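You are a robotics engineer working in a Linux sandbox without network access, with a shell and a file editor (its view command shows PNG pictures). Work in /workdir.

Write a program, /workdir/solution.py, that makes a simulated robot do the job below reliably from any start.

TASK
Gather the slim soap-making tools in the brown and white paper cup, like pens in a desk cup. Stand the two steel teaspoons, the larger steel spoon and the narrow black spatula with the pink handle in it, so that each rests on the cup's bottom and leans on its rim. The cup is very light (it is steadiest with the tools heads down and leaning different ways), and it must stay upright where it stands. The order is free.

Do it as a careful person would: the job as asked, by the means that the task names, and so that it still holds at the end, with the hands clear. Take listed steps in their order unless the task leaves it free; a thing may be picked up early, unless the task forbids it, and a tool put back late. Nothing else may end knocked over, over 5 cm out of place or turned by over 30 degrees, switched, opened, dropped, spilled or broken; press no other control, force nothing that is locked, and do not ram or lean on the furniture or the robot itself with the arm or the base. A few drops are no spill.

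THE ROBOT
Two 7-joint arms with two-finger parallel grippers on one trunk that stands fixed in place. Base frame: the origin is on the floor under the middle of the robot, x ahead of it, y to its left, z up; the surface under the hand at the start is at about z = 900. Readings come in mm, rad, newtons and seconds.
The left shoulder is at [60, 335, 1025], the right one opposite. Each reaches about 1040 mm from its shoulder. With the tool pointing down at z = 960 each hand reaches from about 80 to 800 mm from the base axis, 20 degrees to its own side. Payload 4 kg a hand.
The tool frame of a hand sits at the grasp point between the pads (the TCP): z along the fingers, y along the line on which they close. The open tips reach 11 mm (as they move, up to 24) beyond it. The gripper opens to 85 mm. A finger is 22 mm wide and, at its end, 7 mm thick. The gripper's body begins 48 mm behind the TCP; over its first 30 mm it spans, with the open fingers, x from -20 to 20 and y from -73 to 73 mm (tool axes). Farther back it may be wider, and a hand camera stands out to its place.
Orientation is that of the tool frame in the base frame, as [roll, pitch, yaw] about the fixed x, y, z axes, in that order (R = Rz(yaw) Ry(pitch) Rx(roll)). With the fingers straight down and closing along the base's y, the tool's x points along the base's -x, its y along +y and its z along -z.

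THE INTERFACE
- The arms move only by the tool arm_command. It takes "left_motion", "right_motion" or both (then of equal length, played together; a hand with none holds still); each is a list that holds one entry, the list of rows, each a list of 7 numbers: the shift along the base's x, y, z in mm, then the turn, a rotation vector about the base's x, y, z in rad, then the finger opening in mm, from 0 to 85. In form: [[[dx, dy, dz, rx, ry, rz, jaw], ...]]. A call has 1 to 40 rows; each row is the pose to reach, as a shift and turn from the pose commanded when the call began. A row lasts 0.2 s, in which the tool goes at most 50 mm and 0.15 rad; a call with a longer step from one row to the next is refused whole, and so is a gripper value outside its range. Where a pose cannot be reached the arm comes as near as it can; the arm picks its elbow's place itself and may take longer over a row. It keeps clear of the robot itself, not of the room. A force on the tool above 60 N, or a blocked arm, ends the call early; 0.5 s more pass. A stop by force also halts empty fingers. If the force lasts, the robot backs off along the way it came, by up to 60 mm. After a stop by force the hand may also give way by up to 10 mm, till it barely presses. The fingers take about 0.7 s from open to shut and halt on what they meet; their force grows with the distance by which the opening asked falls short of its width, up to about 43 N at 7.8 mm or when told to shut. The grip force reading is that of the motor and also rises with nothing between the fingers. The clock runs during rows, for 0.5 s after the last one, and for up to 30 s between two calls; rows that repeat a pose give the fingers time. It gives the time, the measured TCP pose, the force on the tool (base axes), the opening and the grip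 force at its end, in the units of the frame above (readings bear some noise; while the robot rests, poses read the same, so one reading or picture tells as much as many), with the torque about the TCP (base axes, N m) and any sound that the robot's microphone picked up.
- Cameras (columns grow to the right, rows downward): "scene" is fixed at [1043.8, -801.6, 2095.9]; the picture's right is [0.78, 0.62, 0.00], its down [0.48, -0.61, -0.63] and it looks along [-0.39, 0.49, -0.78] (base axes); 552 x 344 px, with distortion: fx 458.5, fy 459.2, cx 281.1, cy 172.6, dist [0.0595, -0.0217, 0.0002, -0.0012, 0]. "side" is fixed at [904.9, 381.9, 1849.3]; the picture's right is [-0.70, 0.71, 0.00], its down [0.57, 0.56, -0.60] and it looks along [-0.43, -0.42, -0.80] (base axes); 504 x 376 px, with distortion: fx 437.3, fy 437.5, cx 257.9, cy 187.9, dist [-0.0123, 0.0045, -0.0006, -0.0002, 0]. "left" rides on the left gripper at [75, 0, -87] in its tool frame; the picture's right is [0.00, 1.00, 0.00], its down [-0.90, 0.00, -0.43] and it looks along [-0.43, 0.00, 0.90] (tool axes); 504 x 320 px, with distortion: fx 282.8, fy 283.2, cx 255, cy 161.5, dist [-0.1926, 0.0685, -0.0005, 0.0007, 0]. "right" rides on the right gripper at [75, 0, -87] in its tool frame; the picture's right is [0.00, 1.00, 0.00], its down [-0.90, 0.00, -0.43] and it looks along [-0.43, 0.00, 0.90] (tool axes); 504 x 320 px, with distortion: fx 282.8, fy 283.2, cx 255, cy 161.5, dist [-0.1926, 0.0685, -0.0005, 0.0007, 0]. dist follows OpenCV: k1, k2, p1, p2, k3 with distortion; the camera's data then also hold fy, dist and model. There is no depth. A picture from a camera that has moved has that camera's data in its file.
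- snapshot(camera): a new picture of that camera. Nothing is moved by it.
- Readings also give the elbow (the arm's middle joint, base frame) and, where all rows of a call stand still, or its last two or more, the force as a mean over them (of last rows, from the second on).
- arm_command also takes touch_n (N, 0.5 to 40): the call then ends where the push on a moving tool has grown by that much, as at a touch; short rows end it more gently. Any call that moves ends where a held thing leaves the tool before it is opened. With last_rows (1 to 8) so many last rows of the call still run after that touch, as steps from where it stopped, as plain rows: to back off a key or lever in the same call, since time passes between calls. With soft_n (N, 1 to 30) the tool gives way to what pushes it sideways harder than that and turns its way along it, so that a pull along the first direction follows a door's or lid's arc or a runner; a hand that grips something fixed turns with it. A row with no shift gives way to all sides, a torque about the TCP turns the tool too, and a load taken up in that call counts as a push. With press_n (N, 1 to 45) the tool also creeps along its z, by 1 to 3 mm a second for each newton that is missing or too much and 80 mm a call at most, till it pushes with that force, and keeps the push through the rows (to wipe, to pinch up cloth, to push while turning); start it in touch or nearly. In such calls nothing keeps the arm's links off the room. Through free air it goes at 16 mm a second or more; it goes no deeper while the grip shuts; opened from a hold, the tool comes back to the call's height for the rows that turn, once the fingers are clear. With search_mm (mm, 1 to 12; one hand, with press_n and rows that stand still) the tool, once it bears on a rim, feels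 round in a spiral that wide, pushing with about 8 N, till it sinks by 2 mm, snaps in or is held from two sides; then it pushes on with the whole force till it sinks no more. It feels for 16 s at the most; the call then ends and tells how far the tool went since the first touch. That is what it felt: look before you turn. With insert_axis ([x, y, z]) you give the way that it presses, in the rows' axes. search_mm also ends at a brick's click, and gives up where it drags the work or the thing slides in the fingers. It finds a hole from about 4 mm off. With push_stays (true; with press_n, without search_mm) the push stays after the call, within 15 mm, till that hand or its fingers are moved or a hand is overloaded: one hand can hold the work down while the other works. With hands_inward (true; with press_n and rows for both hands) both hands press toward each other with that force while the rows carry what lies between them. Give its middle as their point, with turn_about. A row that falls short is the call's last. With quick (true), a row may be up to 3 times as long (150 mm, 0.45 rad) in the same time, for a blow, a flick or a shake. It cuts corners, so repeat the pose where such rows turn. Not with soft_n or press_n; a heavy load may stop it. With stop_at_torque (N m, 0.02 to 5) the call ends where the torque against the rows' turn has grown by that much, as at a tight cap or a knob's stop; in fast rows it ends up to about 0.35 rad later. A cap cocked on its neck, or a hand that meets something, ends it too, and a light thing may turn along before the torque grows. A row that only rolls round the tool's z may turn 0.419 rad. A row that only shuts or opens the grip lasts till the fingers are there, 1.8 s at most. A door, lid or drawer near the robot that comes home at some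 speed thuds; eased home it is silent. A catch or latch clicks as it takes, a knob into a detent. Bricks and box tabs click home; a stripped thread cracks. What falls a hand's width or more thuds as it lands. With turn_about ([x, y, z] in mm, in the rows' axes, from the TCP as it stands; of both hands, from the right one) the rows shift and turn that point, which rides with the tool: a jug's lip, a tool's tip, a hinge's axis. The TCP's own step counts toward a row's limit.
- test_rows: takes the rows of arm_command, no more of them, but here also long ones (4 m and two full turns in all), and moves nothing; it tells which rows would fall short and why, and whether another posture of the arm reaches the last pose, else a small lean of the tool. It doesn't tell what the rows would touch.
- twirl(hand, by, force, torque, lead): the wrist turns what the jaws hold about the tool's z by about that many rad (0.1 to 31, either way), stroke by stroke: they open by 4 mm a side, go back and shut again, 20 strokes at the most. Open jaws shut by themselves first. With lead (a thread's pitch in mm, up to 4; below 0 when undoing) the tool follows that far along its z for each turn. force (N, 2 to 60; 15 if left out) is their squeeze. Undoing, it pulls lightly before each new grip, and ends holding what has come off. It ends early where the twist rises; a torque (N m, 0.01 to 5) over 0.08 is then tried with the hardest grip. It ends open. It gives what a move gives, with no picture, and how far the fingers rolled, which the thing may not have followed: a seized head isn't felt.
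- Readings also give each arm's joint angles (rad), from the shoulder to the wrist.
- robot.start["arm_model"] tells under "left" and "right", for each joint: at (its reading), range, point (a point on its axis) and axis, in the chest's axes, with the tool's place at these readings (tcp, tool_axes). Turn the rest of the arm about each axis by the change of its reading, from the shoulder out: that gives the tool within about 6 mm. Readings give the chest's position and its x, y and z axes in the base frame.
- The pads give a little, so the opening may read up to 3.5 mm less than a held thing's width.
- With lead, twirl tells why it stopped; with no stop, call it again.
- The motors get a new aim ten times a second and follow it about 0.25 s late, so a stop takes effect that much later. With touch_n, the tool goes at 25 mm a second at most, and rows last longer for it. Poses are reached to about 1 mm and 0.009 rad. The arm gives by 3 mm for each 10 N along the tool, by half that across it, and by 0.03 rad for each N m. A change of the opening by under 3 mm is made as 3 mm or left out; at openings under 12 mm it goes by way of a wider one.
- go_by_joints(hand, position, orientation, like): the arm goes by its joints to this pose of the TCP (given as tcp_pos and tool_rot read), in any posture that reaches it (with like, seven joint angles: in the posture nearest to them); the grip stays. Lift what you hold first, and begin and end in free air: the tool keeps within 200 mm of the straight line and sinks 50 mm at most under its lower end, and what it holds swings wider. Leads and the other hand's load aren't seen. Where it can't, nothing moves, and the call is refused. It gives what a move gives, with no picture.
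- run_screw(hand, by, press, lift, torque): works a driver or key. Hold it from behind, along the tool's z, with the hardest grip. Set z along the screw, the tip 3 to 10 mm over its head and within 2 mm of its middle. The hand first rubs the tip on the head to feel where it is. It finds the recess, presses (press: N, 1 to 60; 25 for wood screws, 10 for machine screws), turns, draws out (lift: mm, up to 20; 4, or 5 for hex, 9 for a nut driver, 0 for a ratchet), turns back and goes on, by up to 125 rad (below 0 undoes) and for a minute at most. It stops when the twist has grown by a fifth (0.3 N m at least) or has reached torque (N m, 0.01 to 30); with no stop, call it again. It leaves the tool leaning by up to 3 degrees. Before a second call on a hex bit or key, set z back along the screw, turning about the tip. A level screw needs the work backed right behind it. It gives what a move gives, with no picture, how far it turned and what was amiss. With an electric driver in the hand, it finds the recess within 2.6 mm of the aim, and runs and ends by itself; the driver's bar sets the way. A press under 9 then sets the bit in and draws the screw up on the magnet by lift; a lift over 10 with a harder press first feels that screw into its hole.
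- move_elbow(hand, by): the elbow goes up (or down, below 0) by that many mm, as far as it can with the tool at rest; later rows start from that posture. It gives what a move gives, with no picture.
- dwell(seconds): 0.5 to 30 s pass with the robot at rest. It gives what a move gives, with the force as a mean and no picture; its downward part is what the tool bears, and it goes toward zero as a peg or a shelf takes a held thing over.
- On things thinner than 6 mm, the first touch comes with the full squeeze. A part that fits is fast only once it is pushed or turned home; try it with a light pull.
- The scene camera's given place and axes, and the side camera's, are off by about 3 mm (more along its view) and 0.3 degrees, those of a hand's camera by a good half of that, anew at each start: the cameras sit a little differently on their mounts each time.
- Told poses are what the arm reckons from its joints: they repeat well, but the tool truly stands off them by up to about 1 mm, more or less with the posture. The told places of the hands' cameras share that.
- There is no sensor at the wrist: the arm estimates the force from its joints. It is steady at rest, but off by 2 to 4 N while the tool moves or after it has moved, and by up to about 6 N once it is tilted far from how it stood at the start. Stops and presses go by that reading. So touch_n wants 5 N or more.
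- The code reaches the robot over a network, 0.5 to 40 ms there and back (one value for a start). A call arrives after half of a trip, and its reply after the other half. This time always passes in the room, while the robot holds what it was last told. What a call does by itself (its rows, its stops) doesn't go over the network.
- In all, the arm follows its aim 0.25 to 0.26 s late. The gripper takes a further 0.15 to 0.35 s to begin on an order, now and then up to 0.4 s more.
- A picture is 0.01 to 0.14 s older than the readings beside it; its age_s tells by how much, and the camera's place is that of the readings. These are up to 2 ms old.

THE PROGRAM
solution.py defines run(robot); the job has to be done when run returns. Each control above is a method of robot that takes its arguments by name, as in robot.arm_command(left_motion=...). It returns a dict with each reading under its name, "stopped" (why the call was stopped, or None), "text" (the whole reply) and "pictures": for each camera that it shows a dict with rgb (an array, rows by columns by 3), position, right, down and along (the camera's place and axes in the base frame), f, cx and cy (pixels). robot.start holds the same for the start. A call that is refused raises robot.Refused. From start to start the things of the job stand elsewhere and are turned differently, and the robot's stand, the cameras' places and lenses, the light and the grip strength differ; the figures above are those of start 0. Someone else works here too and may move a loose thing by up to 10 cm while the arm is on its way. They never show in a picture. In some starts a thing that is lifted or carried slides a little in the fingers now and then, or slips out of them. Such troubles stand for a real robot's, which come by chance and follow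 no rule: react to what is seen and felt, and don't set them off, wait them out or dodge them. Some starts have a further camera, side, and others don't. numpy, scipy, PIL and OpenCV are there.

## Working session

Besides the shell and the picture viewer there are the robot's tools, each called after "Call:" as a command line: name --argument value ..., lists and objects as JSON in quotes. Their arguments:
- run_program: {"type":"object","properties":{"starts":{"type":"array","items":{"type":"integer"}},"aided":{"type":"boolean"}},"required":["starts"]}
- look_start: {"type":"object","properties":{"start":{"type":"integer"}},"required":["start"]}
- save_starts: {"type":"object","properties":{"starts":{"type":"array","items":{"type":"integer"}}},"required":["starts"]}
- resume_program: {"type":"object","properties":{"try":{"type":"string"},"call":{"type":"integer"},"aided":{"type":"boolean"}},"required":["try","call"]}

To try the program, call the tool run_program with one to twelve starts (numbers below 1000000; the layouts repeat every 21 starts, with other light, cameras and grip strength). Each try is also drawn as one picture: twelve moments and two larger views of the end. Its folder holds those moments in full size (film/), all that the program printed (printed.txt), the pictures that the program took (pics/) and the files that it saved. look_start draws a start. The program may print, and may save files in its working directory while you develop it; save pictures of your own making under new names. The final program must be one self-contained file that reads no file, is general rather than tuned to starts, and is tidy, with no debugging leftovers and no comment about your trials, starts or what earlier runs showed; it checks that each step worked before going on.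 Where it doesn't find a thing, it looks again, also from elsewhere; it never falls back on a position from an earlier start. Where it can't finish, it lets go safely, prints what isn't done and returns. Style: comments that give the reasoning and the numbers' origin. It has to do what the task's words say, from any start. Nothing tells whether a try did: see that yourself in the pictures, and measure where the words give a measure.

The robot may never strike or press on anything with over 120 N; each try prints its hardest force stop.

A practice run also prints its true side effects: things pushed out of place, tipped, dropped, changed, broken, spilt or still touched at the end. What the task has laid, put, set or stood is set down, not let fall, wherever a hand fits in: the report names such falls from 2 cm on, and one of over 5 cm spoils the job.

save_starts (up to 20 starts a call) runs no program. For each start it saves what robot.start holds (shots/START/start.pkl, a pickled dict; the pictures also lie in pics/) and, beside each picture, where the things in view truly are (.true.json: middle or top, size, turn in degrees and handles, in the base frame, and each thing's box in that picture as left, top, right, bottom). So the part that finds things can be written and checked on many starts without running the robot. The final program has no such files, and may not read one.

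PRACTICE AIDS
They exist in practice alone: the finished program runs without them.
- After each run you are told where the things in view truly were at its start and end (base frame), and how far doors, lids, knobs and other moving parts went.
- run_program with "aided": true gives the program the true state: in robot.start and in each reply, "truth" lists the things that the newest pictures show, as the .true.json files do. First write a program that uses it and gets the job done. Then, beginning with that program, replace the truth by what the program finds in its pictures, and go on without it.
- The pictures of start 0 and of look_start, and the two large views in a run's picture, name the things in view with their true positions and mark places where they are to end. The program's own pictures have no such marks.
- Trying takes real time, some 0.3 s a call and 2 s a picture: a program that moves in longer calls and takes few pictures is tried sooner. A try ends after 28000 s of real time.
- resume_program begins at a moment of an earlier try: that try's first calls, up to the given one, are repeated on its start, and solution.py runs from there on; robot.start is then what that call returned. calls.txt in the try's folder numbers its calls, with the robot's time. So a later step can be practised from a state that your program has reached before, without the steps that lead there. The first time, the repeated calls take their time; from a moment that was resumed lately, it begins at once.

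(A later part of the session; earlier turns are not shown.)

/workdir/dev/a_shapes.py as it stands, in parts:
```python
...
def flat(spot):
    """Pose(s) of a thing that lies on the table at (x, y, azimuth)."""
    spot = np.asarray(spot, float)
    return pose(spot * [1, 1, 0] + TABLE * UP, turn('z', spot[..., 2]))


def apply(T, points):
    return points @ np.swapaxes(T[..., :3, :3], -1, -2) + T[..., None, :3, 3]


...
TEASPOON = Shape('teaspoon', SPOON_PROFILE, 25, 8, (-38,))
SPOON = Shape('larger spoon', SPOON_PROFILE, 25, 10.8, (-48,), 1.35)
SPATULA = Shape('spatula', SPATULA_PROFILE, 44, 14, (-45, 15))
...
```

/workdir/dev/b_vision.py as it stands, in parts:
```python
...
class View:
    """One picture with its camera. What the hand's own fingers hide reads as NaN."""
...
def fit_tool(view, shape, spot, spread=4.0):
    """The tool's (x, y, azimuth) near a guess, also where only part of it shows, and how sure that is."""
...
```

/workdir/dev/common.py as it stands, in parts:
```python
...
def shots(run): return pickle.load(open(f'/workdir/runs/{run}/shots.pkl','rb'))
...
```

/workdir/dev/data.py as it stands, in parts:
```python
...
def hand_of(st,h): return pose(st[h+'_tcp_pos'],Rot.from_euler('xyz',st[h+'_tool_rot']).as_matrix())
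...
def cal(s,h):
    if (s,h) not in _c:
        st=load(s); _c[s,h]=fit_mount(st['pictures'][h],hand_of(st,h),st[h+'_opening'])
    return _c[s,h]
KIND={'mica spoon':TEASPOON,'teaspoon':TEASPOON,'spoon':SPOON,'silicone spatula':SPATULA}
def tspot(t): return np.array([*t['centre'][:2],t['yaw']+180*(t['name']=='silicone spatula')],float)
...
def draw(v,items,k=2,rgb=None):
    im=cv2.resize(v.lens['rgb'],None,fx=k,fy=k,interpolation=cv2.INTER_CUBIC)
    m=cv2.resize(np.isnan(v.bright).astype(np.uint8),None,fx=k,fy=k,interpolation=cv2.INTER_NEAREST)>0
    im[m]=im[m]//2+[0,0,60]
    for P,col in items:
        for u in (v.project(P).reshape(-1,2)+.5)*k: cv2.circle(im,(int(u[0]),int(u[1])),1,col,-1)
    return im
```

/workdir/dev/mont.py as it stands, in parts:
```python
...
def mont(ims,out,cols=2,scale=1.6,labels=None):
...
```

```bash
cd /workdir; cat dev/e_job.py dev/z_dev.py dev/data.py dev/mont.py dev/build.sh
```

```text
class Job:
    def __init__(self, robot):
        self.robot = robot
        self.scene = Scene()
        self.arms = [Arm(robot, side) for side in ('left', 'right')]
        self.parked = set()

    # Getting about

    def travel(self, arm, target, joints):
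        """Take the arm through free air to a pose and posture, with the other arm out of the way."""
        for other in self.arms:
            if other is not arm and other not in self.parked:
                self.park(other)
        self.parked.discard(arm)
        self.route(arm, target, joints)

    def route(self, arm, target, joints):
        via, direct, lack = plan_route(self.scene, arm, joints)
        if direct:
            try:
                return arm.swing(target, joints)
            except Setback as why:
                if 'refused' not in str(why):
                    raise
        arm.swing(arm.linkage.forward(via), via)
        arm.swing(target, joints)

    def park(self, arm):
        side = np.sign(arm.linkage.shoulder[1])
        homes = pose([370, 470 * side, 1200], pointing(np.arange(0, 360, 30.0), 0))
        q, strain = arm.linkage.postures(homes)
        i, k = np.unravel_index((strain + 0.3 * np.abs(q - arm.joints).sum(-1)).argmin(), strain.shape)
        self.route(arm, homes[i], q[i, k])
        self.parked.add(arm)

    # Looking

    def look_down(self, place, height):
        """A view of a place on the table, as nearly from above as an arm gets there."""
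        arm = self.arms[0 if place[1] > 0 else 1]
        target = np.r_[place[:2], TABLE]
        azimuth = bearing(target - arm.linkage.shoulder)
        tilts = np.arange(25, 70, 10)
        poses = np.array([looking(target, pointing(azimuth, tilt), height, (0, -0.1)) for tilt in tilts])
        cost, i, q = cheapest(arm, poses[:, None], tilts / 30 + crowding(self.scene.clearance(arm.body(poses)), 40))
        if not np.isfinite(cost):
            return []
        self.travel(arm, poses[i], q)
        if arm.jaw < 85:
            arm.grip(85)
        return [arm.view()]

    def fixed_views(self):
        return [View(self.robot.snapshot(camera=name)['pictures'][name])
                for name in self.robot.start['pictures'] if name not in ('left', 'right')]

    def spot_tools(self, views):
        """Give the tools that are missing the surest finds in these views that no other tool accounts for."""
        scene = self.scene
        for sureness, shape, spot in sorted((find for view in views for find in find_tools(view)), key=lambda find: -find[0]):
            axis = apply(flat(spot), shape.across(np.linspace(shape.end, shape.tip, 12), 0))
            taken = [np.min([rod_distance(axis, *rod) for rod in tool.rods()], 0) < 10 for tool in scene.lying()]
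            reach = min(np.linalg.norm(spot[:2] - arm.linkage.shoulder[:2]) for arm in self.arms)
            missing = [tool for tool in scene.tools if tool.shape is shape and not tool.seen and tool.stands is None]
            if missing and sureness > 0.85 and reach < 1000 and all(t.mean() < 0.3 for t in taken):
                missing[0].spot, missing[0].seen = spot, True

    def survey(self):
        """Look the table over from above, for the cup, the tools and all that stands about."""
        scene, views = self.scene, []
        for shift, height in ((0, 430), (60, 360)):
            for side in (1, -1):
                for x, y in ((450, 400), (650, 420), (850, 400), (860, 130), (650, 120), (450, 130)):
                    views += self.look_down(np.array([x + shift, (y - shift) * side]), height)
            self.park(self.arms[1])
            fixed = self.fixed_views()
            sureness, place = max((find_cup(view) for view in views + fixed), key=lambda find: find[0])
            scene.cup = place if sureness > 0.4 else None
            self.spot_tools(views)
            if scene.cup is not None and len(scene.lying()) == 4:
                break
        self.spot_tools(fixed)
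        if scene.cup is not None:
            scene.map_clutter(views + fixed)

    def search(self, tool):
        """Look for a tool that is not where it was, first round that place, then all over the table."""
        last = np.array([550, 0]) if tool.spot is None else tool.spot[:2]
        places = [np.array([x, y]) for x in (450, 650, 850) for y in (400, 130, -130, -400)]
        for place in [last.clip([420, -600], [900, 550])] + sorted(places, key=lambda place: np.linalg.norm(place - last)):
            self.spot_tools(self.look_down(place, 400))
            if tool.seen:
                return

    def watch(self, arm, tool):
        """Update the tool's spot from close by, once two pictures in a row show it at rest."""
        before = None
        for _ in range(25):
            view = arm.view()
            spot, quality = fit_tool(view, tool.shape, tool.spot)
            if quality < 0.4:
                tool.seen = False
                raise Setback(f'the {tool.shape.name} is no longer where it was')
            tool.spot = spot
            points = apply(flat([spot]), tool.shape.outline * [1, 0.6, 1])
            change = 1 if before is None else np.nanmean(np.abs(view.at(view.bright, points) - before.at(before.bright, points)))
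            if change < 0.08:
                return
            before = view
            arm.grip(arm.jaw, 1)

    # Handling

    def pick(self, arm, tool, grasp):
        """Take the tool off the table and lift it."""
        cost, path, q = plan_pick(self.scene, arm, tool, grasp, tool.spot)
        self.travel(arm, path[0], q)
        arm.jaw = PICK_JAW
        if not arm.reaches(path[1], moved(path[2], -3 * UP)):
            raise Setback(f'the {tool.shape.name} is out of reach that way')
        arm.glide(path[1])
        for _ in range(4):
            self.watch(arm, tool)
            hand = flat(tool.spot) @ grasp
            mm, rad = apart(hand, path[2])
            if mm > 25 or rad > 0.25:
                raise Setback(f'the {tool.shape.name} has moved')
            arm.glide(moved(hand, 20 * UP), moved(hand, 6 * UP), step=10)
            self.watch(arm, tool)
            mm, rad = apart(hand, flat(tool.spot) @ grasp)
            if mm < 3 and rad < 0.04:
                break
            arm.glide(moved(hand, 45 * UP))
        else:
            raise Setback(f'the {tool.shape.name} does not keep still')
        hand = flat(tool.spot) @ grasp
        touched = arm.glide(moved(hand, 2 * UP), moved(hand, -7 * UP), step=1.2, touch=True)
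        contact = arm.pose[2, 3] - hand[2, 3]
        self.debug('touch', contact, touched)
        if not touched or contact > 2.5:
            raise Setback('the fingers did not come down on the table')
        hand = moved(hand, (contact + TOUCH_BACK) * UP)
        arm.glide(moved(hand, 1 * UP))
        arm.glide(hand)
        arm.grip(0)
        if not 0.75 < arm.opening / tool.shape.width < 1.2:
            raise Setback(f'the fingers did not close on the handle of the {tool.shape.name}')
        pitch = Rot.from_matrix(grasp[:3, :3].T @ flat(tool.spot)[:3, :3].T @ arm.pose[:3, :3]).as_rotvec(degrees=True)[1]
        arm.tool, arm.grasp = tool, grasp @ pose(24 * UP, turn('y', np.array(pitch))) @ pose(-24 * UP)
        tool.seen = False
        self.debug('shut', arm)
        arm.glide(moved(hand, 45 * UP), path[0], step=25)

    def lay(self, arm, spot):
        """Lay the held tool on the table at a spot, and rise."""
        tool = arm.tool
        cost, path, q = plan_pick(self.scene, arm, tool, arm.grasp, spot)
        self.travel(arm, path[0], q)
        arm.glide(path[1], moved(path[2], 20 * UP), step=25)
        arm.glide(moved(path[2], 8 * UP), step=4, touch=True) or arm.glide(path[2], step=1.5, touch=True)
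        arm.tool, tool.spot, tool.seen = None, spot, True
        arm.grip(PICK_JAW)
        arm.glide(path[1], path[0], step=25)

    def regrasp(self, tool, slot):
        """Move a tool that cannot be taken as the slot needs it to where it can."""
        scene = self.scene
        takers = []
        for arm in self.arms:
            tilt, cost = min(entry_costs(scene, arm, slot).items(), key=lambda item: item[1])
            takers += [(arm, tilt, cost)] * bool(np.isfinite(cost))
        options = []
        for cost, arm, grasp in self.any_picks(tool)[:4]:
            rest, spot = plan_rest(scene, arm, tool, grasp, takers)
            options.append((cost + rest, arm, grasp, spot))
        cost, arm, grasp, spot = min(options, key=lambda option: option[0])
        self.debug('regrasp', cost, arm.side, np.degrees(np.arcsin(grasp[0, 2])), grasp[0, 3], spot)
        if not np.isfinite(cost):
            raise Setback(f'no arm reaches the {tool.shape.name}')
        self.pick(arm, tool, grasp)
        self.lay(arm, spot)

    def any_picks(self, tool):
        """(cost, arm, grasp) of all ways to take the tool at all, the best first."""
        options = []
        for arm in self.arms:
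            for along in tool.shape.holds:
                for tilt, camera in [(tilt, way) for way in (1, -1) for tilt in way * np.array([-12, 0, 15, 30, 42, 54])]:
                    grasp = grasp_at(along + 10 * (tilt * camera <= 0), tilt, camera)
                    options.append((plan_pick(self.scene, arm, tool, grasp, tool.spot)[0] + abs(tilt) / 80 + 0.2 * (camera < 0), arm, grasp))
        return sorted(options, key=lambda option: option[0])

    def see_cup(self, view):
        place, sureness = fit_cup(view, self.scene.cup)
        if sureness < 0.25:
            sureness, place = find_cup(view)
            place, sureness = fit_cup(view, place)
        if sureness < 0.25:
            raise Setback('the cup does not show where it stood')
        self.debug('cup', place, sureness)
        self.scene.cup = place

    def stand(self, arm, slot):
        """Carry the held tool to the cup and stand it in its slot."""
        scene, tool = self.scene, arm.tool
        cost, path, q, twist = plan_entry(scene, arm, slot, arm.grasp)
        self.debug('entry', cost, q, twist, path[0][:3, 3])
        if not np.isfinite(cost):
            raise Setback('the cup is out of reach')
        self.travel(arm, path[0], q)
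        view = arm.view()
        self.see_cup(view)
        arm.grasp, quality, x = fit_held(view, tool.shape, arm.pose, arm.grasp)
        self.debug('held', x, quality, arm)
        cost, path, q, twist = plan_entry(scene, arm, slot, arm.grasp, here=True)
        out = moved(path[3], -80 * path[3][:3, 2])
        if not np.isfinite(cost) or not arm.reaches(*path[1:], out):
            raise Setback('the slot is out of reach that way')
        arm.glide(path[1], step=25)
        self.debug('over', fit_held(arm.view(), tool.shape, arm.pose, arm.grasp)[1:], arm)
        touched = arm.glide(path[2], moved(path[3], 10 * UP), step=5, touch=True) or arm.glide(path[3], step=2, touch=True)
        short = arm.pose[2, 3] - path[3][2, 3]
        self.debug('down', touched, short, arm, path[3] @ np.linalg.inv(arm.grasp))
        if short > 8:
            arm.glide(*([path[2]] if short < 45 else []), path[1], path[0], step=15)
            raise Setback(f'the {tool.shape.name} met something on its way down')
        arm.tool, tool.stands = None, slot.tool_pose(scene.cup, twist, 0, 0)
        arm.grip(arm.opening + 7, 3)
        self.debug('released')
        arm.glide(moved(path[3], -35 * path[3][:3, 2]), step=8)
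        arm.glide(out, path[0], step=25)
        self.see_cup(arm.view())
        self.debug('after')

    def fill(self, slot):
        """One step toward having a tool in the slot; True once it stands there."""
        scene = self.scene
        tools = [tool for tool in scene.tools if tool.shape is slot.shape and tool.stands is None]
        if not any(tool.seen for tool in tools):
            self.search(tools[0])
        tools = [tool for tool in tools if tool.seen]
        if not tools:
            raise Setback(f'no {slot.shape.name} is to be seen')
        picks = lambda tool, arm, tilt: plan_pick(scene, arm, tool, grasp_at(tool.shape.holds[0], tilt), tool.spot)[0]
        cost, arm, tilt, tool = min(((*plan, tool) for tool in tools for plan in direct_plans(scene, self.arms, tool, slot, picks)),
                                    key=lambda plan: plan[0])
        easiest = min(min(entry_costs(scene, other, slot).values()) for other in self.arms)
        if not np.isfinite(easiest):
            raise Setback('the cup is out of reach')
        other, loose = min(((tool, self.any_picks(tool)[0][0]) for tool in tools), key=lambda pair: pair[1])
        self.debug('fill', slot.shape.name, cost, arm.side, tilt, 'else', easiest, loose)
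        if cost > easiest + loose + REGRASP_COST or not np.isfinite(cost):
            self.regrasp(other, slot)
            return False
        self.pick(arm, tool, grasp_at(tool.shape.holds[0], tilt))
        self.stand(arm, slot)
        return True

    def recover(self):
        """After a setback: fingers free and hands up, and what is held laid down."""
        for arm in self.arms:
            if arm.tool:
                cost, spot = plan_rest(self.scene, arm, arm.tool, arm.grasp, [])
                self.lay(arm, spot)
            elif arm not in self.parked:
                if arm.jaw < PICK_JAW and arm.pose[2, 3] < TABLE + 60:
                    arm.grip(PICK_JAW)
                if arm.pose[2, 3] < TABLE + 160:
                    arm.glide(moved(arm.pose, 40 * UP))
                    rises = np.concatenate([pick_paths(arm, moved(arm.pose, -60 * UP)[None], ease, pull)[:, 0]
                                            for ease in (0, 0.4, 0.8) for pull in (0, 70)])
                    for rise in rises[np.argsort(crowding(self.scene.clearance(arm.body(rises)), 40), kind='stable')]:
                        if arm.reaches(rise):
                            arm.glide(rise)
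                            break

    def work(self):
        self.survey()
        self.debug('survey')
        if self.scene.cup is None:
            return
        slots = plan_layout(self.scene, self.arms)
        self.debug('layout', [(s.azimuth, s.lean) for s in slots])
        for slot in slots:
            for _ in range(10):
                try:
                    self.recover() if _ else None
                    if self.fill(slot):
                        break
                except Setback as why:
                    print(why)
                    self.debug('setback', why)
                    if sum(tool.stands is not None for tool in self.scene.tools) > slots.index(slot):
                        break
        self.recover()
        for arm in self.arms:
            if arm not in self.parked:
                self.park(arm)

    def debug(self, *a):
        pass


def run(robot):
    Job(robot).work()


# ---- development hooks ----
import pickle, sys, time, traceback
np.set_printoptions(precision=1, suppress=True, linewidth=220)
_LOG = open('log.txt', 'w'); _SHOTS = []; _TRUTH = {}; _T = [0]; _W0 = time.time()
_NAMES = {'mica spoon': TEASPOON, 'teaspoon': TEASPOON, 'spoon': SPOON, 'silicone spatula': SPATULA}
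def _log(*a): print('%6.1f' % _T[0], *[round(float(x), 2) if isinstance(x, (float, np.floating)) else x for x in a], file=_LOG, flush=True)
class _Spy:
    def __init__(s, r): s._r = r; s.start = r.start; s.Refused = r.Refused; s.st = r.start
    def __getattr__(s, n):
        f = getattr(s._r, n)
        def g(**kw):
            try: rep = f(**kw)
            except s._r.Refused as e: _log('REFUSED', n, e); raise
            if 'time' in rep and n != 'test_rows': _T[0] = rep['time']
            if 'left_tcp_pos' in rep: s.st = rep
            for t in rep.get('truth') or []: _TRUTH[t['name']] = t
            if n == 'snapshot':
                c = kw['camera']; fr = sys._getframe(2)
                _SHOTS.append(dict(tag=fr.f_code.co_name, cam=c, t=_T[0], pic=rep['pictures'][c], truth=rep.get('truth'),
                                   st={k: v for k, v in s.st.items() if k not in ('pictures', 'text', 'truth', 'arm_model')}))
            if n == 'test_rows' and 'fall short' in rep['text']: _log('TEST', rep['text'][:300])
            if n != 'test_rows' and (rep.get('stopped') or 'short' in rep.get('text', '')): _log('STOP', n, (rep.get('stopped') or rep['text'])[:90])
            return rep
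        return g
def _state(job):
    cup = _TRUTH.get('used paper cup')
    if not cup: return ''
    o = f"cup {cup['centre'][:2]} tilt {cup['tilt']}"
    for n in _NAMES:
        t = _TRUTH.get(n)
        if t and np.hypot(*np.subtract(t['centre'], cup['centre'])[:2]) < 75:
            d = np.subtract(t['centre'], [*cup['centre'][:2], 905]); o += f" | {n[:4]} r{np.hypot(*d[:2]):.0f} az{bearing(d):.0f} z{d[2]:.0f} foot{t['foot_top_z'][0]-905:.0f} t{t['tilt']}"
    return o
def _dbg(job, tag, *a):
    a = list(a); arm = next((x for x in a if isinstance(x, Arm)), None)
    if arm:
        a = [x for x in a if x is not arm]; a += [arm.side, 'open', arm.opening]
        if tag == 'shut': arm.view(); _SHOTS[-1]['tag'] = 'shut'
        if tag == 'down': a[2] = apply(a[2], np.array([[0, 0, arm.tool.shape.top.max() / 2]]))[0]
        else: _SHOTS[-1].update(tag=tag, grasp=arm.grasp, shape=arm.tool.shape.name, mount=arm.mount)
        T = arm.pose @ np.linalg.inv(arm.grasp); c = apply(T, np.array([[0, 0, {TEASPOON: 7, SPOON: 9.2, SPATULA: 4}[arm.tool.shape]]]))[0]
        ts = [_TRUTH[n] for n in _NAMES if _NAMES[n] is arm.tool.shape and n in _TRUTH]
        if ts:
            t = min(ts, key=lambda t: np.linalg.norm(t['centre'] - c)); a += ['true-est(tool axes)', T[:3, :3].T @ (t['centre'] - c), 'tilt', t['tilt'] - np.degrees(np.arccos(T[2, 2]))]
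        a += ['q', arm.joints]
    if tag == 'cup' and 'used paper cup' in _TRUTH: a += ['err', a[0] - _TRUTH['used paper cup']['centre'][:2]]
    if tag in ('down', 'released', 'after'): a += ['\n           ' + _state(job)]
    if tag == 'survey':
        sc = job.scene; a += ['cup', sc.cup, 'edge', sc.edge, [(t.shape.name[:3], None if t.spot is None else t.spot.round().tolist()) for t in sc.tools]]
        pickle.dump(dict(gap=sc.gap, cup=sc.cup, edge=sc.edge, spots=[t.spot for t in sc.tools]), open('scene.pkl', 'wb'))
    _log(tag, *a, '#%d' % (len(_SHOTS) - 1))
Job.debug = _dbg
_route = plan_route
def plan_route(scene, arm, goal):
    r = _route(scene, arm, goal)
    if not r[1] or r[2] > 0: _log('route via', arm.side, 'lack', r[2], arm.joints, r[0], goal)
    return r
_fit = fit_tool
def fit_tool(view, shape, spot, spread=4.0):
    r = _fit(view, shape, spot, spread)
    if sys._getframe(1).f_code.co_name == 'watch':
        ts = [np.array([*t['centre'][:2], t['yaw'] + 180 * (shape is SPATULA)]) for n, t in _TRUTH.items() if _NAMES.get(n) is shape]
        e = min((np.r_[(r[0] - t)[:2], wrap(r[0][2] - t[2])] for t in ts), key=lambda e: np.hypot(*e[:2])) if ts else None
        _SHOTS[-1].update(shape=shape.name, guess=spot); _log('  watch', r[0], 'q', r[1], 'err', e, '#%d' % (len(_SHOTS) - 1))
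    return r
_run = run
def run(robot):
    spy = _Spy(robot)
    try: _run(spy)
    except Exception: _log(traceback.format_exc()); print(traceback.format_exc()[-600:])
    finally:
        _log('END real %.0f' % (time.time() - _W0), _state(None)); pickle.dump(_SHOTS, open('shots.pkl', 'wb'))
import glob,os,pickle,numpy as np,time,warnings
from common import load,truth,shots
from mont import mont
exec(open('/workdir/dev/core.py').read())
np.set_printoptions(precision=2,suppress=True,linewidth=200)
def hand_of(st,h): return pose(st[h+'_tcp_pos'],Rot.from_euler('xyz',st[h+'_tool_rot']).as_matrix())
_c={}
def cal(s,h):
    if (s,h) not in _c:
        st=load(s); _c[s,h]=fit_mount(st['pictures'][h],hand_of(st,h),st[h+'_opening'])
    return _c[s,h]
KIND={'mica spoon':TEASPOON,'teaspoon':TEASPOON,'spoon':SPOON,'silicone spatula':SPATULA}
def tspot(t): return np.array([*t['centre'][:2],t['yaw']+180*(t['name']=='silicone spatula')],float)
def views(pat,tags=None,c=1):
    for run in sorted(glob.glob('/workdir/runs/'+pat)):
        if not os.path.exists(run+'/shots.pkl'): continue
        s=int(run.split('start')[1])
        for i,sh in enumerate(shots(os.path.basename(run))):
            h=sh['cam']
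            if tags and sh['tag'] not in tags: continue
            v=View(sh['pic'],hand_of(sh['st'],h),cal(s,h) if c else CAMERA_PLACE,sh['st'][h+'_opening']) if h in('left','right') else View(sh['pic'])
            yield os.path.basename(run),i,s,sh,v
def draw(v,items,k=2,rgb=None):
    im=cv2.resize(v.lens['rgb'],None,fx=k,fy=k,interpolation=cv2.INTER_CUBIC)
    m=cv2.resize(np.isnan(v.bright).astype(np.uint8),None,fx=k,fy=k,interpolation=cv2.INTER_NEAREST)>0
    im[m]=im[m]//2+[0,0,60]
    for P,col in items:
        for u in (v.project(P).reshape(-1,2)+.5)*k: cv2.circle(im,(int(u[0]),int(u[1])),1,col,-1)
    return im
import sys,pickle,numpy as np,cv2
def mont(ims,out,cols=2,scale=1.6,labels=None):
    ims=[cv2.resize(i,None,fx=scale,fy=scale,interpolation=cv2.INTER_CUBIC) for i in ims]
    H=max(i.shape[0] for i in ims);W=max(i.shape[1] for i in ims)
    rows=(len(ims)+cols-1)//cols; M=np.zeros((rows*H,cols*W,3),np.uint8)
    for k,i in enumerate(ims):
        if i.ndim==2: i=np.dstack([i]*3)
        i=np.ascontiguousarray(i)
        cv2.putText(i,str(labels[k] if labels else k),(4,18),0,.6,(255,0,0),2)
        M[k//cols*H:k//cols*H+i.shape[0],k%cols*W:k%cols*W+i.shape[1]]=i
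    cv2.imwrite(out,M[:,:,::-1])
if __name__=='__main__':
    S=pickle.load(open(f'/workdir/runs/{sys.argv[1]}/shots.pkl','rb'))
    idx=eval(sys.argv[2]) if len(sys.argv)>2 else range(len(S))
    mont([S[i]['pic']['rgb'] for i in idx],'/workdir/dev/m.png',int(sys.argv[3]) if len(sys.argv)>3 else 2,float(sys.argv[4]) if len(sys.argv)>4 else 1.6,[f"{i} {S[i]['tag']}" for i in idx])
cd /workdir/dev; cat a_shapes.py b_vision.py c_arm.py d_plan.py e_job.py > core.py; cat core.py z_dev.py > ../solution.py
```

```bash
cd /workdir; cut -c1-200 runs/012_start2/log.txt | head -120; echo; cut -c1-200 runs/012_start0/log.txt | head -120
```

```text
  43.3 survey cup [750.8  52.6] edge 375.0 [('tea', [491.0, 207.0, 304.0]), ('tea', [537.0, -66.0, 138.0]), ('lar', [515.0, -241.0, 99.0]), ('spa', [684.0, -236.0, 333.0])] #13
  43.3 layout [(np.float64(62.0), np.float64(68.0)), (np.float64(21.0), np.float64(11.0)), (np.float64(46.0), np.float64(232.0)), (np.float64(28.0), np.float64(121.0))] #13
  43.3 fill teaspoon 0.41 right 26 else 0.14 0.04 #13
  81.7   watch [538.2 -65.9 137.6] q 1.02 err [ 0.2  0.1 -0.4] #14
  82.5   watch [538.2 -65.9 137.7] q 1.03 err [ 0.2  0.1 -0.3] #15
  84.1   watch [538.  -65.8 137.4] q 0.95 err [-0.   0.2 -0.6] #16
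  84.9   watch [537.8 -65.7 137.4] q 0.92 err [-0.2  0.3 -0.6] #17
  85.7   watch [537.8 -65.7 137.4] q 0.92 err [-0.2  0.3 -0.6] #18
  88.5 STOP arm_command stopped in row 11 (right hand): the force on the tool changed by as much as was asked; the
  88.5 touch -0.99 True #18
  91.5 setback the fingers did not close on the handle of the teaspoon #18
  94.8 fill teaspoon 0.35 right 26 else 0.14 0.04 #18
  97.9   watch [526.8 -75.9 136. ] q 0.99 err [-0.2  0.1  0. ] #19
  98.7   watch [527.2 -76.3 136.3] q 0.95 err [ 0.2 -0.3  0.3] #20
 100.3   watch [526.9 -75.8 136. ] q 0.95 err [-0.1  0.2  0. ] #21
 101.2   watch [527.1 -75.7 136. ] q 0.95 err [0.1 0.3 0. ] #22
 101.9   watch [527.1 -75.6 136. ] q 0.95 err [0.1 0.4 0. ] #23
 104.8 STOP arm_command stopped in row 11 (right hand): the force on the tool changed by as much as was asked; the
 104.8 touch -0.99 True #23
 107.7 shut right open 8.3 true-est(tool axes) [-0.1  0.7 -0.8] tilt -0.44 q [-0.   0.9  0.4  1.1  0.1  1.5 -2.1] #24
 109.9 entry 2.19 [-0.5  0.7 -0.   0.6  0.2  1.5  2.5] 0 [ 633.4   29.8 1126.8] #24
 109.9 REFUSED go_by_joints it found no way there; nothing moved
 124.4 cup [749.   50.9] 0.93 err [-2.  -0.1] #25
 124.4 held [ 1.4 -0.6  1.7  1.8 -0.4] 0.59 right open 8.3 true-est(tool axes) [1.7 0.5 0.4] tilt 1.63 q [-0.5  0.7 -0.   0.6  0.2  1.5  2.5] #25
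 126.6 over (0.33169600474663286, array([-0.3, -0.2,  0.7,  0.8,  0. ])) right open 8.3 true-est(tool axes) [1.1 0.8 0.4] tilt 1.48 q [-0.1  0.7  0.4  1.1  0.8  0.7  1.9] #26
 133.9 down False 0.67 [756.5  72.6 977.3] right open 8.3 true-est(tool axes) [1.9 0.3 0.5] tilt 1.82 q [0.  0.9 0.6 1.3 0.9 0.5 1.5] 
           cup [751.0, 51.0] tilt 0 | teas r22 az77 z71 foot1 t89 #26
 135.4 released 
           cup [751.0, 51.0] tilt 0 | teas r29 az68 z69 foot-2 t81 #26
 139.8 cup [748.7  50.6] 0.92 err [-2.3 -0.4] #27
 139.8 after 
           cup [751.0, 51.0] tilt 0 | teas r29 az68 z69 foot-2 t81 #27
 139.8 fill teaspoon 0.14 left 32 else 0.0 0.04 #27
 150.0   watch [489.9 205.3 304.5] q 0.85 err [-0.1  0.3 -0.5] #28
 150.8   watch [490.  205.5 303.9] q 0.87 err [ 0.   0.5 -1.1] #29
 151.6   watch [490.1 205.4 303.9] q 0.86 err [ 0.1  0.4 -1.1] #30
 153.2   watch [489.8 205.  304.8] q 0.82 err [-0.2 -0.  -0.2] #31
 154.0   watch [489.8 204.9 304.7] q 0.83 err [-0.2 -0.1 -0.3] #32
 156.8 STOP arm_command stopped in row 11 (left hand): the force on the tool changed by as much as was asked; the 
 156.8 touch -1.18 True #32
 159.7 shut left open 8.3 true-est(tool axes) [ 0.5 -0.2 -0.7] tilt -0.08 q [-0.3  0.3 -0.2  2.2 -0.9  0.6  1.8] #33
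 161.6 entry 2.11 [ 0.5  0.6 -0.   0.9  0.3  1.4  2.3] 0 [ 645.1  110.4 1126.8] #33
 166.2 cup [748.3  52.2] 0.92 err [-2.7  1.2] #34
 166.2 held [1.2 0.3 1.7 2.  0.3] 0.48 left open 8.3 true-est(tool axes) [ 1.2  0.3 -0.8] tilt 2.45 q [ 0.5  0.6 -0.1  0.9  0.3  1.4  2.3] #34
 168.8 over (0.3158740499656899, array([-1.2, -1.4,  0.1, -0.8,  0.8])) left open 8.3 true-est(tool axes) [ 2.   0.9 -0.4] tilt 1.86 q [0.7 0.7 0.2 0.9 0.7 1.1 1.9] #35
 176.1 down False -0.32 [768.5  53.2 976.6] left open 8.3 true-est(tool axes) [1.4 0.5 0.4] tilt 1.77 q [0.8 0.8 0.3 1.2 0.8 0.8 1.6] 
           cup [751.0, 51.0] tilt 0 | mica r17 az3 z70 foot-1 t85 | teas r29 az68 z69 foot-2 t81 #35
 177.6 released 
           cup [751.0, 51.0] tilt 0 | mica r26 az16 z67 foot-3 t77 | teas r30 az70 z69 foot-2 t81 #35
 181.3 cup [747.8  52.2] 0.93 err [-3.2  1.2] #36
 181.3 after 
           cup [751.0, 51.0] tilt 0 | mica r26 az16 z67 foot-3 t77 | teas r30 az70 z69 foot-2 t81 #36
 181.3 fill larger spoon 0.2 right 38 else 0.02 0.13 #36
 199.6   watch [ 516.1 -241.5   99.1] q 0.88 err [0.1 0.5 0.1] #37
 200.4   watch [ 516.1 -241.5   99.1] q 0.89 err [0.1 0.5 0.1] #38
 202.0   watch [ 518.  -248.4   98.4] q 0.73 err [ 2.  -6.4 -0.6] #39
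 202.8   watch [ 516.2 -242.3   99.2] q 0.76 err [ 0.2 -0.3  0.2] #40
 205.5 STOP arm_command stopped in row 10 (right hand): the force on the tool changed by as much as was asked; the
 205.5 touch -1.08 True #40
 208.4 shut right open 11.2 true-est(tool axes) [ 0.   0.2 -0.9] tilt -0.3 q [ 0.5  0.7  0.3  1.5  0.4  1.3 -2.1] #41
 210.3 entry 2.83 [-0.8  0.7 -0.8  0.7  0.7  1.6  2.7] 0 [ 597.    52.2 1164. ] #41
 224.6 cup [748.5  50.8] 0.93 err [-2.5 -0.2] #42
 224.6 held [ 2.5  0.9 -0.9  0.2 -0.5] 0.5 right open 11.2 true-est(tool axes) [ 2.9  1.7 -2.1] tilt 0.09 q [-0.8  0.7 -0.8  0.7  0.6  1.5  2.7] #42
 226.6 over (0.23548553905067454, array([ 2. , -1.3, -5.9, -1.3,  0.8])) right open 11.2 true-est(tool axes) [ 3.3  0.8 -2.3] tilt 0.87 q [-0.6  0.5 -0.5  1.4  1.3  0.7  1.8] #43
 233.5 down False 0.93 [ 731.5   28.8 1001.3] right open 11.2 true-est(tool axes) [ 2.5  1.6 -2.1] tilt -0.01 q [-0.5  0.6 -0.3  1.6  1.8  0.7  1.3] 
           cup [751.0, 51.0] tilt 0 | mica r26 az16 z67 foot-3 t77 | teas r30 az70 z69 foot-2 t81 | spoo r27 az-129 z95 foot-1 t100 #43
 235.0 released 
           cup [751.0, 51.0] tilt 0 | mica r26 az16 z67 foot-3 t77 | teas r30 az70 z69 foot-2 t81 | spoo r33 az-129 z93 foot-2 t105 #43
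 239.2 cup [748.7  50. ] 0.94 err [-2.3 -1. ] #44
 239.2 after 
           cup [751.0, 51.0] tilt 0 | mica r26 az16 z67 foot-3 t77 | teas r30 az70 z69 foot-2 t81 | spoo r33 az-129 z93 foot-2 t105 #44
 239.2 fill spatula 0.14 right 35 else 0.0 0.21 #44
 245.7   watch [ 683.1 -234.4  332.5] q 0.77 err [ 0.1  1.6 -0.5] #45
 246.4   watch [ 682.3 -234.1  332.5] q 0.78 err [-0.7  1.9 -0.5] #46
 248.0   watch [ 681.3 -233.5  332.6] q 0.78 err [-1.7  2.5 -0.4] #47
 248.8   watch [ 682.2 -233.9  332.6] q 0.8 err [-0.8  2.1 -0.4] #48
 251.6 STOP arm_command stopped in row 11 (right hand): the force on the tool changed by as much as was asked; the
 251.6 touch -1.07 True #48
 254.4 shut right open 14.4 true-est(tool axes) [ 2.5  0.1 -1.3] tilt -0.4 q [-0.5  0.6 -0.1  1.7 -0.7  0.6  1.5] #49
 256.3 entry 4.85 [-0.9  0.1 -0.   1.6 -0.4  0.8 -2.5] 0 [ 453.3   54.4 1170.4] #49
 256.3 route via right lack 0.0 [-0.5  0.4 -0.   1.4 -0.6  1.   1.1] [-0.8  0.3 -0.2  1.5 -0.5  1.  -0.6] [-0.9  0.1 -0.   1.6 -0.4  0.8 -2.5]
 268.4 cup [747.8  50.1] 1.0 err [-3.2 -0.9] #50
 268.4 held [-8.7 -0.5 -3.5 -6.1  0.1] 0.65 right open 14.4 true-est(tool axes) [-6.   0.3 -1.5] tilt -6.22 q [-0.8  0.1  0.1  1.6 -0.4  0.8 -2.5] #50
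 271.1 over (0.6120850254384536, array([  7.2,   0.5, -13.8,  -7.8,   0.1])) right open 14.4 true-est(tool axes) [-5.7  0.6 -0.8] tilt -5.95 q [-0.8  0.4 -0.1  1.3 -0.8  0.6 -2.5] #51
 278.3 down False -0.03 [ 734.1   78.2 1022.3] right open 14.4 true-est(tool axes) [-5.8  0.5 -0.7] tilt -5.83 q [-0.8  0.6 -0.1  1.2 -0.7  0.6 -2.6] 
           cup [744.0, 45.0] tilt 0 | mica r25 az16 z67 foot-4 t75 | teas r30 az70 z69 foot-1 t81 | spoo r32 az-129 z94 foot-3 t101 | sili r36 az109 z123 foot6 t84 #51
 279.6 released 
           cup [744.0, 45.0] tilt 0 | mica r25 az16 z67 foot-3 t75 | teas r30 az70 z69 foot-1 t81 | spoo r33 az-128 z93 foot-3 t101 | sili r35 az106 z114 foot-2 t83 #51
 283.8 cup [740.   46.5] 0.99 err [-4.   1.5] #52
 283.8 after 
           cup [744.0, 45.0] tilt 0 | mica r25 az16 z67 foot-3 t75 | teas r30 az70 z69 foot-1 t81 | spoo r33 az-128 z93 foot-3 t101 | sili r35 az106 z114 foot-2 t83 #52
 287.8 END real 325 cup [744.0, 45.0] tilt 0 | mica r25 az16 z67 foot-3 t75 | teas r30 az70 z69 foot-1 t81 | spoo r33 az-128 z93 foot-3 t101 | sili r35 az106 z114 foot-2 t83

  45.9 survey cup [480.    6.6] edge 375.0 [('tea', [586.0, 156.0, 8.0]), ('tea', [499.0, 267.0, 178.0]), ('lar', [560.0, -404.0, 58.0]), ('spa', [850.0, -115.0, 233.0])] #13
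  45.9 layout [(np.float64(-32.0), np.float64(-38.0)), (np.float64(9.0), np.float64(19.0)), (np.float64(-16.0), np.float64(-202.0)), (np.float64(2.0), np.float64(-91.0))] #13
  45.9 fill teaspoon 0.08 right 32 else 0.0 0.23 #13
  45.9 route via right lack 0.0 [ 0.4  0.1 -0.1  1.3  0.   1.8  0.1] [-0.5  0.3  0.1  0.8 -0.2  1.4  0.5] [-1.   0.6  0.   1.  -0.4  1.1  0.9]
  82.9   watch [577.4 159.    4.4] q 0.6 err [-7.6  1.  -4.6] #14
  83.7   watch [578.  159.2   4.4] q 0.61 err [-7.   1.2 -4.6] #15
  85.4   watch [578.6 156.9   8.8] q 0.7 err [-6.4 -1.1 -0.2] #16
  86.3   watch [578.4 156.9   8.8] q 0.7 err [-6.6 -1.1 -0.2] #17
  87.6   watch [585.7 157.8   8.7] q 0.88 err [ 0.7 -0.2 -0.3] #18
  88.5   watch [585.6 157.8   8.6] q 0.88 err [ 0.6 -0.2 -0.4] #19
  90.3   watch [585.6 157.9   8.8] q 0.82 err [ 0.6 -0.1 -0.2] #20
  91.1   watch [585.6 157.7   8.7] q 0.83 err [ 0.6 -0.3 -0.3] #21
  94.1 STOP arm_command stopped in row 11 (right hand): the force on the tool changed by as much as was asked; the
  94.1 touch -0.58 True #21
  97.1 shut right open 8.0 true-est(tool axes) [ 0.1  1.1 -1.9] tilt -0.37 q [-1.   0.7 -0.1  1.3 -0.5  0.7  1.1] #22
  99.1 entry 2.24 [-1.1  0.3 -0.   1.4 -0.4  1.5 -1.5] 0 [ 366.9  -32.3 1126.8] #22
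  99.1 route via right lack 0.0 [-1.   0.6 -0.   1.  -0.4  1.1  0.9] [-0.9  0.4  0.3  1.2 -0.5  1.3 -0.5] [-1.1  0.3 -0.   1.4 -0.4  1.5 -1.5]
 108.0 cup [481.1   6.3] 0.94 err [-1.9  0.3] #23
 108.0 held [ 1.9 -0.5 -4.  -1.9  0.1] 0.58 right open 8.0 true-est(tool axes) [ 2.7  0.4 -4.8] tilt -1.95 q [-1.   0.2  0.   1.4 -0.4  1.5 -1.5] #23
 110.7 over (0.5924606155034357, array([ 0.2,  0.8,  1.1,  1.2, -0.7])) right open 8.0 true-est(tool axes) [ 2.7  0.3 -4.6] tilt -1.7 q [-1.2  0.5 -0.1  1.3 -0.9  1.5 -1.4] #24
 118.8 down False 0.27 [498.5  -8.7 977.3] right open 8.0 true-est(tool axes) [ 3.5 -0.2 -4.7] tilt -1.82 q [-1.2  0.6 -0.1  1.5 -0.9  1.3 -1.1] 
           cup [483.0, 6.0] tilt 0 | teas r26 az-40 z69 foot-1 t86 #24
 120.2 released 
           cup [483.0, 6.0] tilt 0 | teas r30 az-37 z69 foot-2 t81 #24
 123.7 cup [480.7   6.4] 0.94 err [-2.3  0.4] #25
 123.7 after 
           cup [483.0, 6.0] tilt 0 | teas r30 az-37 z69 foot-2 t81 #25
 123.7 fill teaspoon 4.42 left 26 else 0.0 0.23 #25
 123.7 regrasp 0.77 left 0.0 -39.0 [530. 250.  90.] #25
 133.9   watch [501.4 269.8 174.6] q 0.53 err [ 2.4  2.8 -2.4] #26
 134.8   watch [501.  269.8 174.6] q 0.53 err [ 2.   2.8 -2.4] #27
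 136.4   watch [500.5 270.7 178.9] q 0.56 err [1.5 3.7 1.9] #28
 137.3   watch [500.6 270.6 178.9] q 0.55 err [1.6 3.6 1.9] #29
 139.1   watch [502.1 269.9 174.1] q 0.54 err [ 3.1  2.9 -2.9] #30
 140.0   watch [501.9 269.9 174.3] q 0.51 err [ 2.9  2.9 -2.7] #31
 141.7   watch [500.7 270.1 178.8] q 0.57 err [1.7 3.1 1.8] #32
 142.5   watch [500.6 270.1 178.7] q 0.57 err [1.6 3.1 1.7] #33
 143.6   watch [502.1 270.4 174. ] q 0.54 err [ 3.1  3.4 -3. ] #34
 144.5   watch [501.9 270.2 174.2] q 0.52 err [ 2.9  3.2 -2.8] #35
 146.1   watch [500.6 270.5 179. ] q 0.55 err [1.6 3.5 2. ] #36
 147.0   watch [500.7 270.5 179. ] q 0.55 err [1.7 3.5 2. ] #37
 148.1   watch [501.7 270.1 174.7] q 0.52 err [ 2.7  3.1 -2.3] #38
 148.9   watch [501.7 269.9 174.6] q 0.54 err [ 2.7  2.9 -2.4] #39
 150.6   watch [500.  270.2 179. ] q 0.55 err [1.  3.2 2. ] #40
 151.5   watch [501.3 270.4 178.5] q 0.55 err [2.3 3.4 1.5] #41
 152.5 setback the teaspoon does not keep still #41
 154.7 fill teaspoon 4.41 left 26 else 0.0 0.21 #41
 154.7 regrasp 0.75 left 0.0 -39.0 [530. 250.  90.] #41
 158.3   watch [501.6 268.7 174.3] q 0.49 err [ 2.6  1.7 -2.7] #42
 159.2   watch [501.5 268.7 174.3] q 0.5 err [ 2.5  1.7 -2.7] #43
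 160.8   watch [500.1 269.9 178.9] q 0.55 err [1.1 2.9 1.9] #44
 161.7   watch [499.5 270.  179. ] q 0.56 err [0.5 3.  2. ] #45
 162.8   watch [499.7 270.  174.5] q 0.56 err [ 0.7  3.  -2.5] #46
 163.6   watch [501.2 269.8 174.4] q 0.56 err [ 2.2  2.8 -2.6] #47
 165.3   watch [501.1 270.2 178.4] q 0.55 err [2.1 3.2 1.4] #48
 166.2   watch [501.4 270.2 178.5] q 0.56 err [2.4 3.2 1.5] #49
 167.2   watch [506.  268.9 174.9] q 0.52 err [ 7.   1.9 -2.1] #50
 168.1   watch [507.  269.2 174.9] q 0.51 err [ 8.   2.2 -2.1] #51
 169.8   watch [504.9 269.8 179.3] q 0.5 err [5.9 2.8 2.3] #52
 170.7   watch [504.8 269.8 179.3] q 0.49 err [5.8 2.8 2.3] #53
 171.7   watch [501.8 270.3 175.6] q 0.46 err [ 2.8  3.3 -1.4] #54
 172.6   watch [498.8 270.3 180.2] q 0.52 err [-0.2  3.3  3.2] #55
 174.2   watch [508.4 270.  180.5] q 0.55 err [9.4 3.  3.5] #56
 175.1   watch [512.1 269.9 180.9] q 0.54 err [13.1  2.9  3.9] #57
 176.2 setback the teaspoon does not keep still #57
 178.3 fill teaspoon 7.94 left 26 else 0.0 0.29 #57
 178.3 regrasp 0.82 left 0.0 -17.0 [530. 250. -90.] #57
 189.7   watch [500.4 267.3 177.1] q 0.67 err [1.4 0.3 0.1] #58
 190.5   watch [500.2 267.3 177.1] q 0.68 err [1.2 0.3 0.1] #59
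 192.2   watch [500.7 271.3 182.5] q 0.62 err [1.7 4.3 5.5] #60
 193.1   watch [500.8 271.2 182.4] q 0.62 err [1.8 4.2 5.4] #61
 194.1   watch [499.3 266.4 176.3] q 0.67 err [ 0.3 -0.6 -0.7] #62
 195.0   watch [499.2 266.5 176.5] q 0.69 err [ 0.2 -0.5 -0.5] #63
 196.6   watch [498.9 266.8 176.3] q 0.59 err [-0.1 -0.2 -0.7] #64
 197.5   watch [501.1 271.2 182.3] q 0.61 err [2.1 4.2 5.3] #65
 198.6   watch [499.5 266.4 176.6] q 0.7 err [ 0.5 -0.6 -0.4] #66
 199.4   watch [498.6 266.3 176.1] q 0.69 err [-0.4 -0.7 -0.9] #67
 201.1   watch [500.4 271.2 182.2] q 0.59 err [1.4 4.2 5.2] #68
 201.9   watch [500.3 271.3 182. ] q 0.6 err [1.3 4.3 5. ] #69
 203.0   watch [499.2 266.7 176.1] q 0.67 err [ 0.2 -0.3 -0.9] #70
 203.8   watch [499.2 266.7 176.4] q 0.7 err [ 0.2 -0.3 -0.6] #71
 205.5   watch [501.2 271.4 182.3] q 0.62 err [2.2 4.4 5.3] #72
 206.4   watch [501.3 271.4 182.3] q 0.61 err [2.3 4.4 5.3] #73
 207.4 setback the teaspoon does not keep still #73
 209.6 fill teaspoon 4.0 left 26 else 0.0 0.15 #73
 209.6 regrasp 0.69 left 0.0 -17.0 [530. 250. -90.] #73
 212.9   watch [498.8 267.2 177.1] q 0.69 err [-0.2  0.2  0.1] #74
 213.8   watch [499.  267.2 177. ] q 0.69 err [0.  0.2 0. ] #75
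 215.6   watch [500.6 271.4 182.3] q 0.6 err [1.6 4.4 5.3] #76
 216.5   watch [501.  271.4 182.5] q 0.61 err [2.  4.4 5.5] #77
 217.5   watch [499.2 266.7 176.3] q 0.69 err [ 0.2 -0.3 -0.7] #78
 218.4   watch [499.2 266.5 176.4] q 0.68 err [ 0.2 -0.5 -0.6] #79
 220.0   watch [498.7 268.  177.6] q 0.55 err [-0.3  1.   0.6] #80
 220.9   watch [500.3 271.4 182. ] q 0.6 err [1.3 4.4 5. ] #81
 221.9   watch [499.5 266.6 176.2] q 0.68 err [ 0.5 -0.4 -0.8] #82
 222.8   watch [499.7 266.7 176.4] q 0.7 err [ 0.7 -0.3 -0.6] #83
 224.4   watch [505.7 270.6 177.9] q 0.49 err [6.7 3.6 0.9] #84
 225.3   watch [505.7 270.2 177.8] q 0.48 err [6.7 3.2 0.8] #85
 226.4   watch [499.3 266.7 176.4] q 0.69 err [ 0.3 -0.3 -0.6] #86
 227.2   watch [499.3 266.6 176.3] q 0.71 err [ 0.3 -0.4 -0.7] #87
 228.9   watch [500.5 271.2 182.2] q 0.6 err [1.5 4.2 5.2] #88
 229.7   watch [500.8 271.1 182.5] q 0.6 err [1.8 4.1 5.5] #89
 230.8 setback the teaspoon does not keep still #89
 232.9 fill teaspoon 3.98 left 26 else 0.0 0.14 #89
 232.9 regrasp 0.68 left 0.0 -17.0 [530. 250. -90.] #89
 236.4   watch [498.9 267.4 177. ] q 0.71 err [-0.1  0.4  0. ] #90
 237.2   watch [499.  267.5 177. ] q 0.68 err [-0.   0.5  0. ] #91
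 238.9   watch [501.1 271.5 182.5] q 0.61 err [2.1 4.5 5.5] #92
 239.7   watch [500.4 271.5 182.1] q 0.61 err [1.4 4.5 5.1] #93
 240.8   watch [498.7 266.4 176.2] q 0.66 err [-0.3 -0.6 -0.8] #94
 241.6   watch [499.1 266.3 176.2] q 0.67 err [ 0.1 -0.7 -0.8] #95
 243.3   watch [498.6 266.8 176.3] q 0.59 err [-0.4 -0.2 -0.7] #96
 244.1   watch [500.2 271.3 182. ] q 0.61 err [1.2 4.3 5. ] #97
 245.2   watch [498.9 267.2 176.7] q 0.64 err [-0.1  0.2 -0.3] #98
 246.0   watch [498.8 266.6 176.4] q 0.69 err [-0.2 -0.4 -0.6] #99
 247.8   watch [500.8 271.2 182.4] q 0.6 err [1.8 4.2 5.4] #100
 248.7   watch [500.4 271.2 182.1] q 0.59 err [1.4 4.2 5.1] #101
 249.8   watch [498.8 266.3 176.2] q 0.69 err [-0.2 -0.7 -0.8] #102
 250.6   watch [498.7 266.5 176.2] q 0.7 err [-0.3 -0.5 -0.8] #103
 252.3   watch [500.3 271.1 182.1] q 0.6 err [1.3 4.1 5.1] #104
```

```bash
cd /workdir/dev; cat common.py; cat > t12.py <<'E'
from data import *
import sys
S=shots(sys.argv[1]); s=int(sys.argv[1].split('start')[1])
ims=[]
idx=eval(sys.argv[2])
for i in idx:
    sh=S[i];h=sh['cam']
    v=View(sh['pic'],hand_of(sh['st'],h),cal(s,h),sh['st'][h+'_opening'])
    it=[]
    shape={x.name:x for x in (TEASPOON,SPOON,SPATULA)}.get(sh.get('shape'))
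    if 'guess' in sh:
        sp,q=fit_tool(v,shape,sh['guess']); it.append((apply(flat(sp),shape.outline[::2]),(255,0,0)))
        for t in sh['truth'] or []:
            if KIND.get(t['name']) is shape: it.append((apply(flat(tspot(t)),shape.outline[::2]),(0,255,0)))
    if 'grasp' in sh:
        it.append((apply(hand_of(sh['st'],h)@np.linalg.inv(sh['grasp']),shape.outline[::2]),(255,0,0)))
    ims.append(draw(v,it))
mont(ims,'m.png',2,1,idx)
E
python t12.py 012_start0 "[14,16,26,28,58,60]"
```

```text
import pickle, json, numpy as np, cv2, os
def load(s):
    return pickle.load(open(f'/workdir/shots/{s}/start.pkl','rb'))
def truth(s):
    T={}
    for c in ['scene','side','left','right']:
        f=f'/workdir/shots/{s}/pics/000_{c}.true.json'
        if os.path.exists(f):
            for t in json.load(open(f))['things']:
                T.setdefault(t['name'],t)
    return T
def project(pic,P):
    d=P-pic['position']; z=d@pic['along']; x=d@pic['right']/z; y=d@pic['down']/z
    k1,k2,p1,p2,k3=pic['dist']; r2=x*x+y*y; k=1+r2*(k1+r2*(k2+r2*k3))
    return np.stack([pic['f']*(x*k+2*p1*x*y+p2*(r2+2*x*x))+pic['cx'],pic['fy']*(y*k+p1*(r2+2*y*y)+2*p2*x*y)+pic['cy']],-1)
def plane(pic,o,a,b,ra,rb,res,grid=10):
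    A=np.arange(ra[0],ra[1],res);B=np.arange(rb[1],rb[0],-res)
    P=np.array(o)+A[None,:,None]*np.array(a)+B[:,None,None]*np.array(b)
    uv=project(pic,P).astype(np.float32)
    im=cv2.remap(pic['rgb'],uv[...,0],uv[...,1],cv2.INTER_CUBIC)
    if grid:
        ov=im.copy()
        for g in range(-1000,2000,grid):
            if ra[0]<=g<ra[1]: x=int(round((g-ra[0])/res)); cv2.line(ov,(x,0),(x,9999),(0,0,255),1); cv2.putText(im,str(g),(x+1,10),0,.33,(200,0,0))
            if rb[0]<=g<rb[1]: y=int(round((rb[1]-g)/res)); cv2.line(ov,(0,y),(9999,y),(0,0,255),1); cv2.putText(im,str(g),(0,y-1),0,.33,(200,0,0))
        im=cv2.addWeighted(im,.75,ov,.25,0)
    return im
def shots(run): return pickle.load(open(f'/workdir/runs/{run}/shots.pkl','rb'))
def uv(yaw): a=np.radians(yaw); return np.array([np.cos(a),np.sin(a),0]),np.array([-np.sin(a),np.cos(a),0])
_cal={}
def calib(s,h):
    from v0 import View,mount_error
    from kin0 import R_of
    if (s,h) not in _cal:
        st=load(s); _cal[s,h]=mount_error(View(st['pictures'][h]),np.array(st[h+'_tcp_pos']),R_of(st[h+'_tool_rot']),st[h+'_opening'])[0]
    return _cal[s,h]
```

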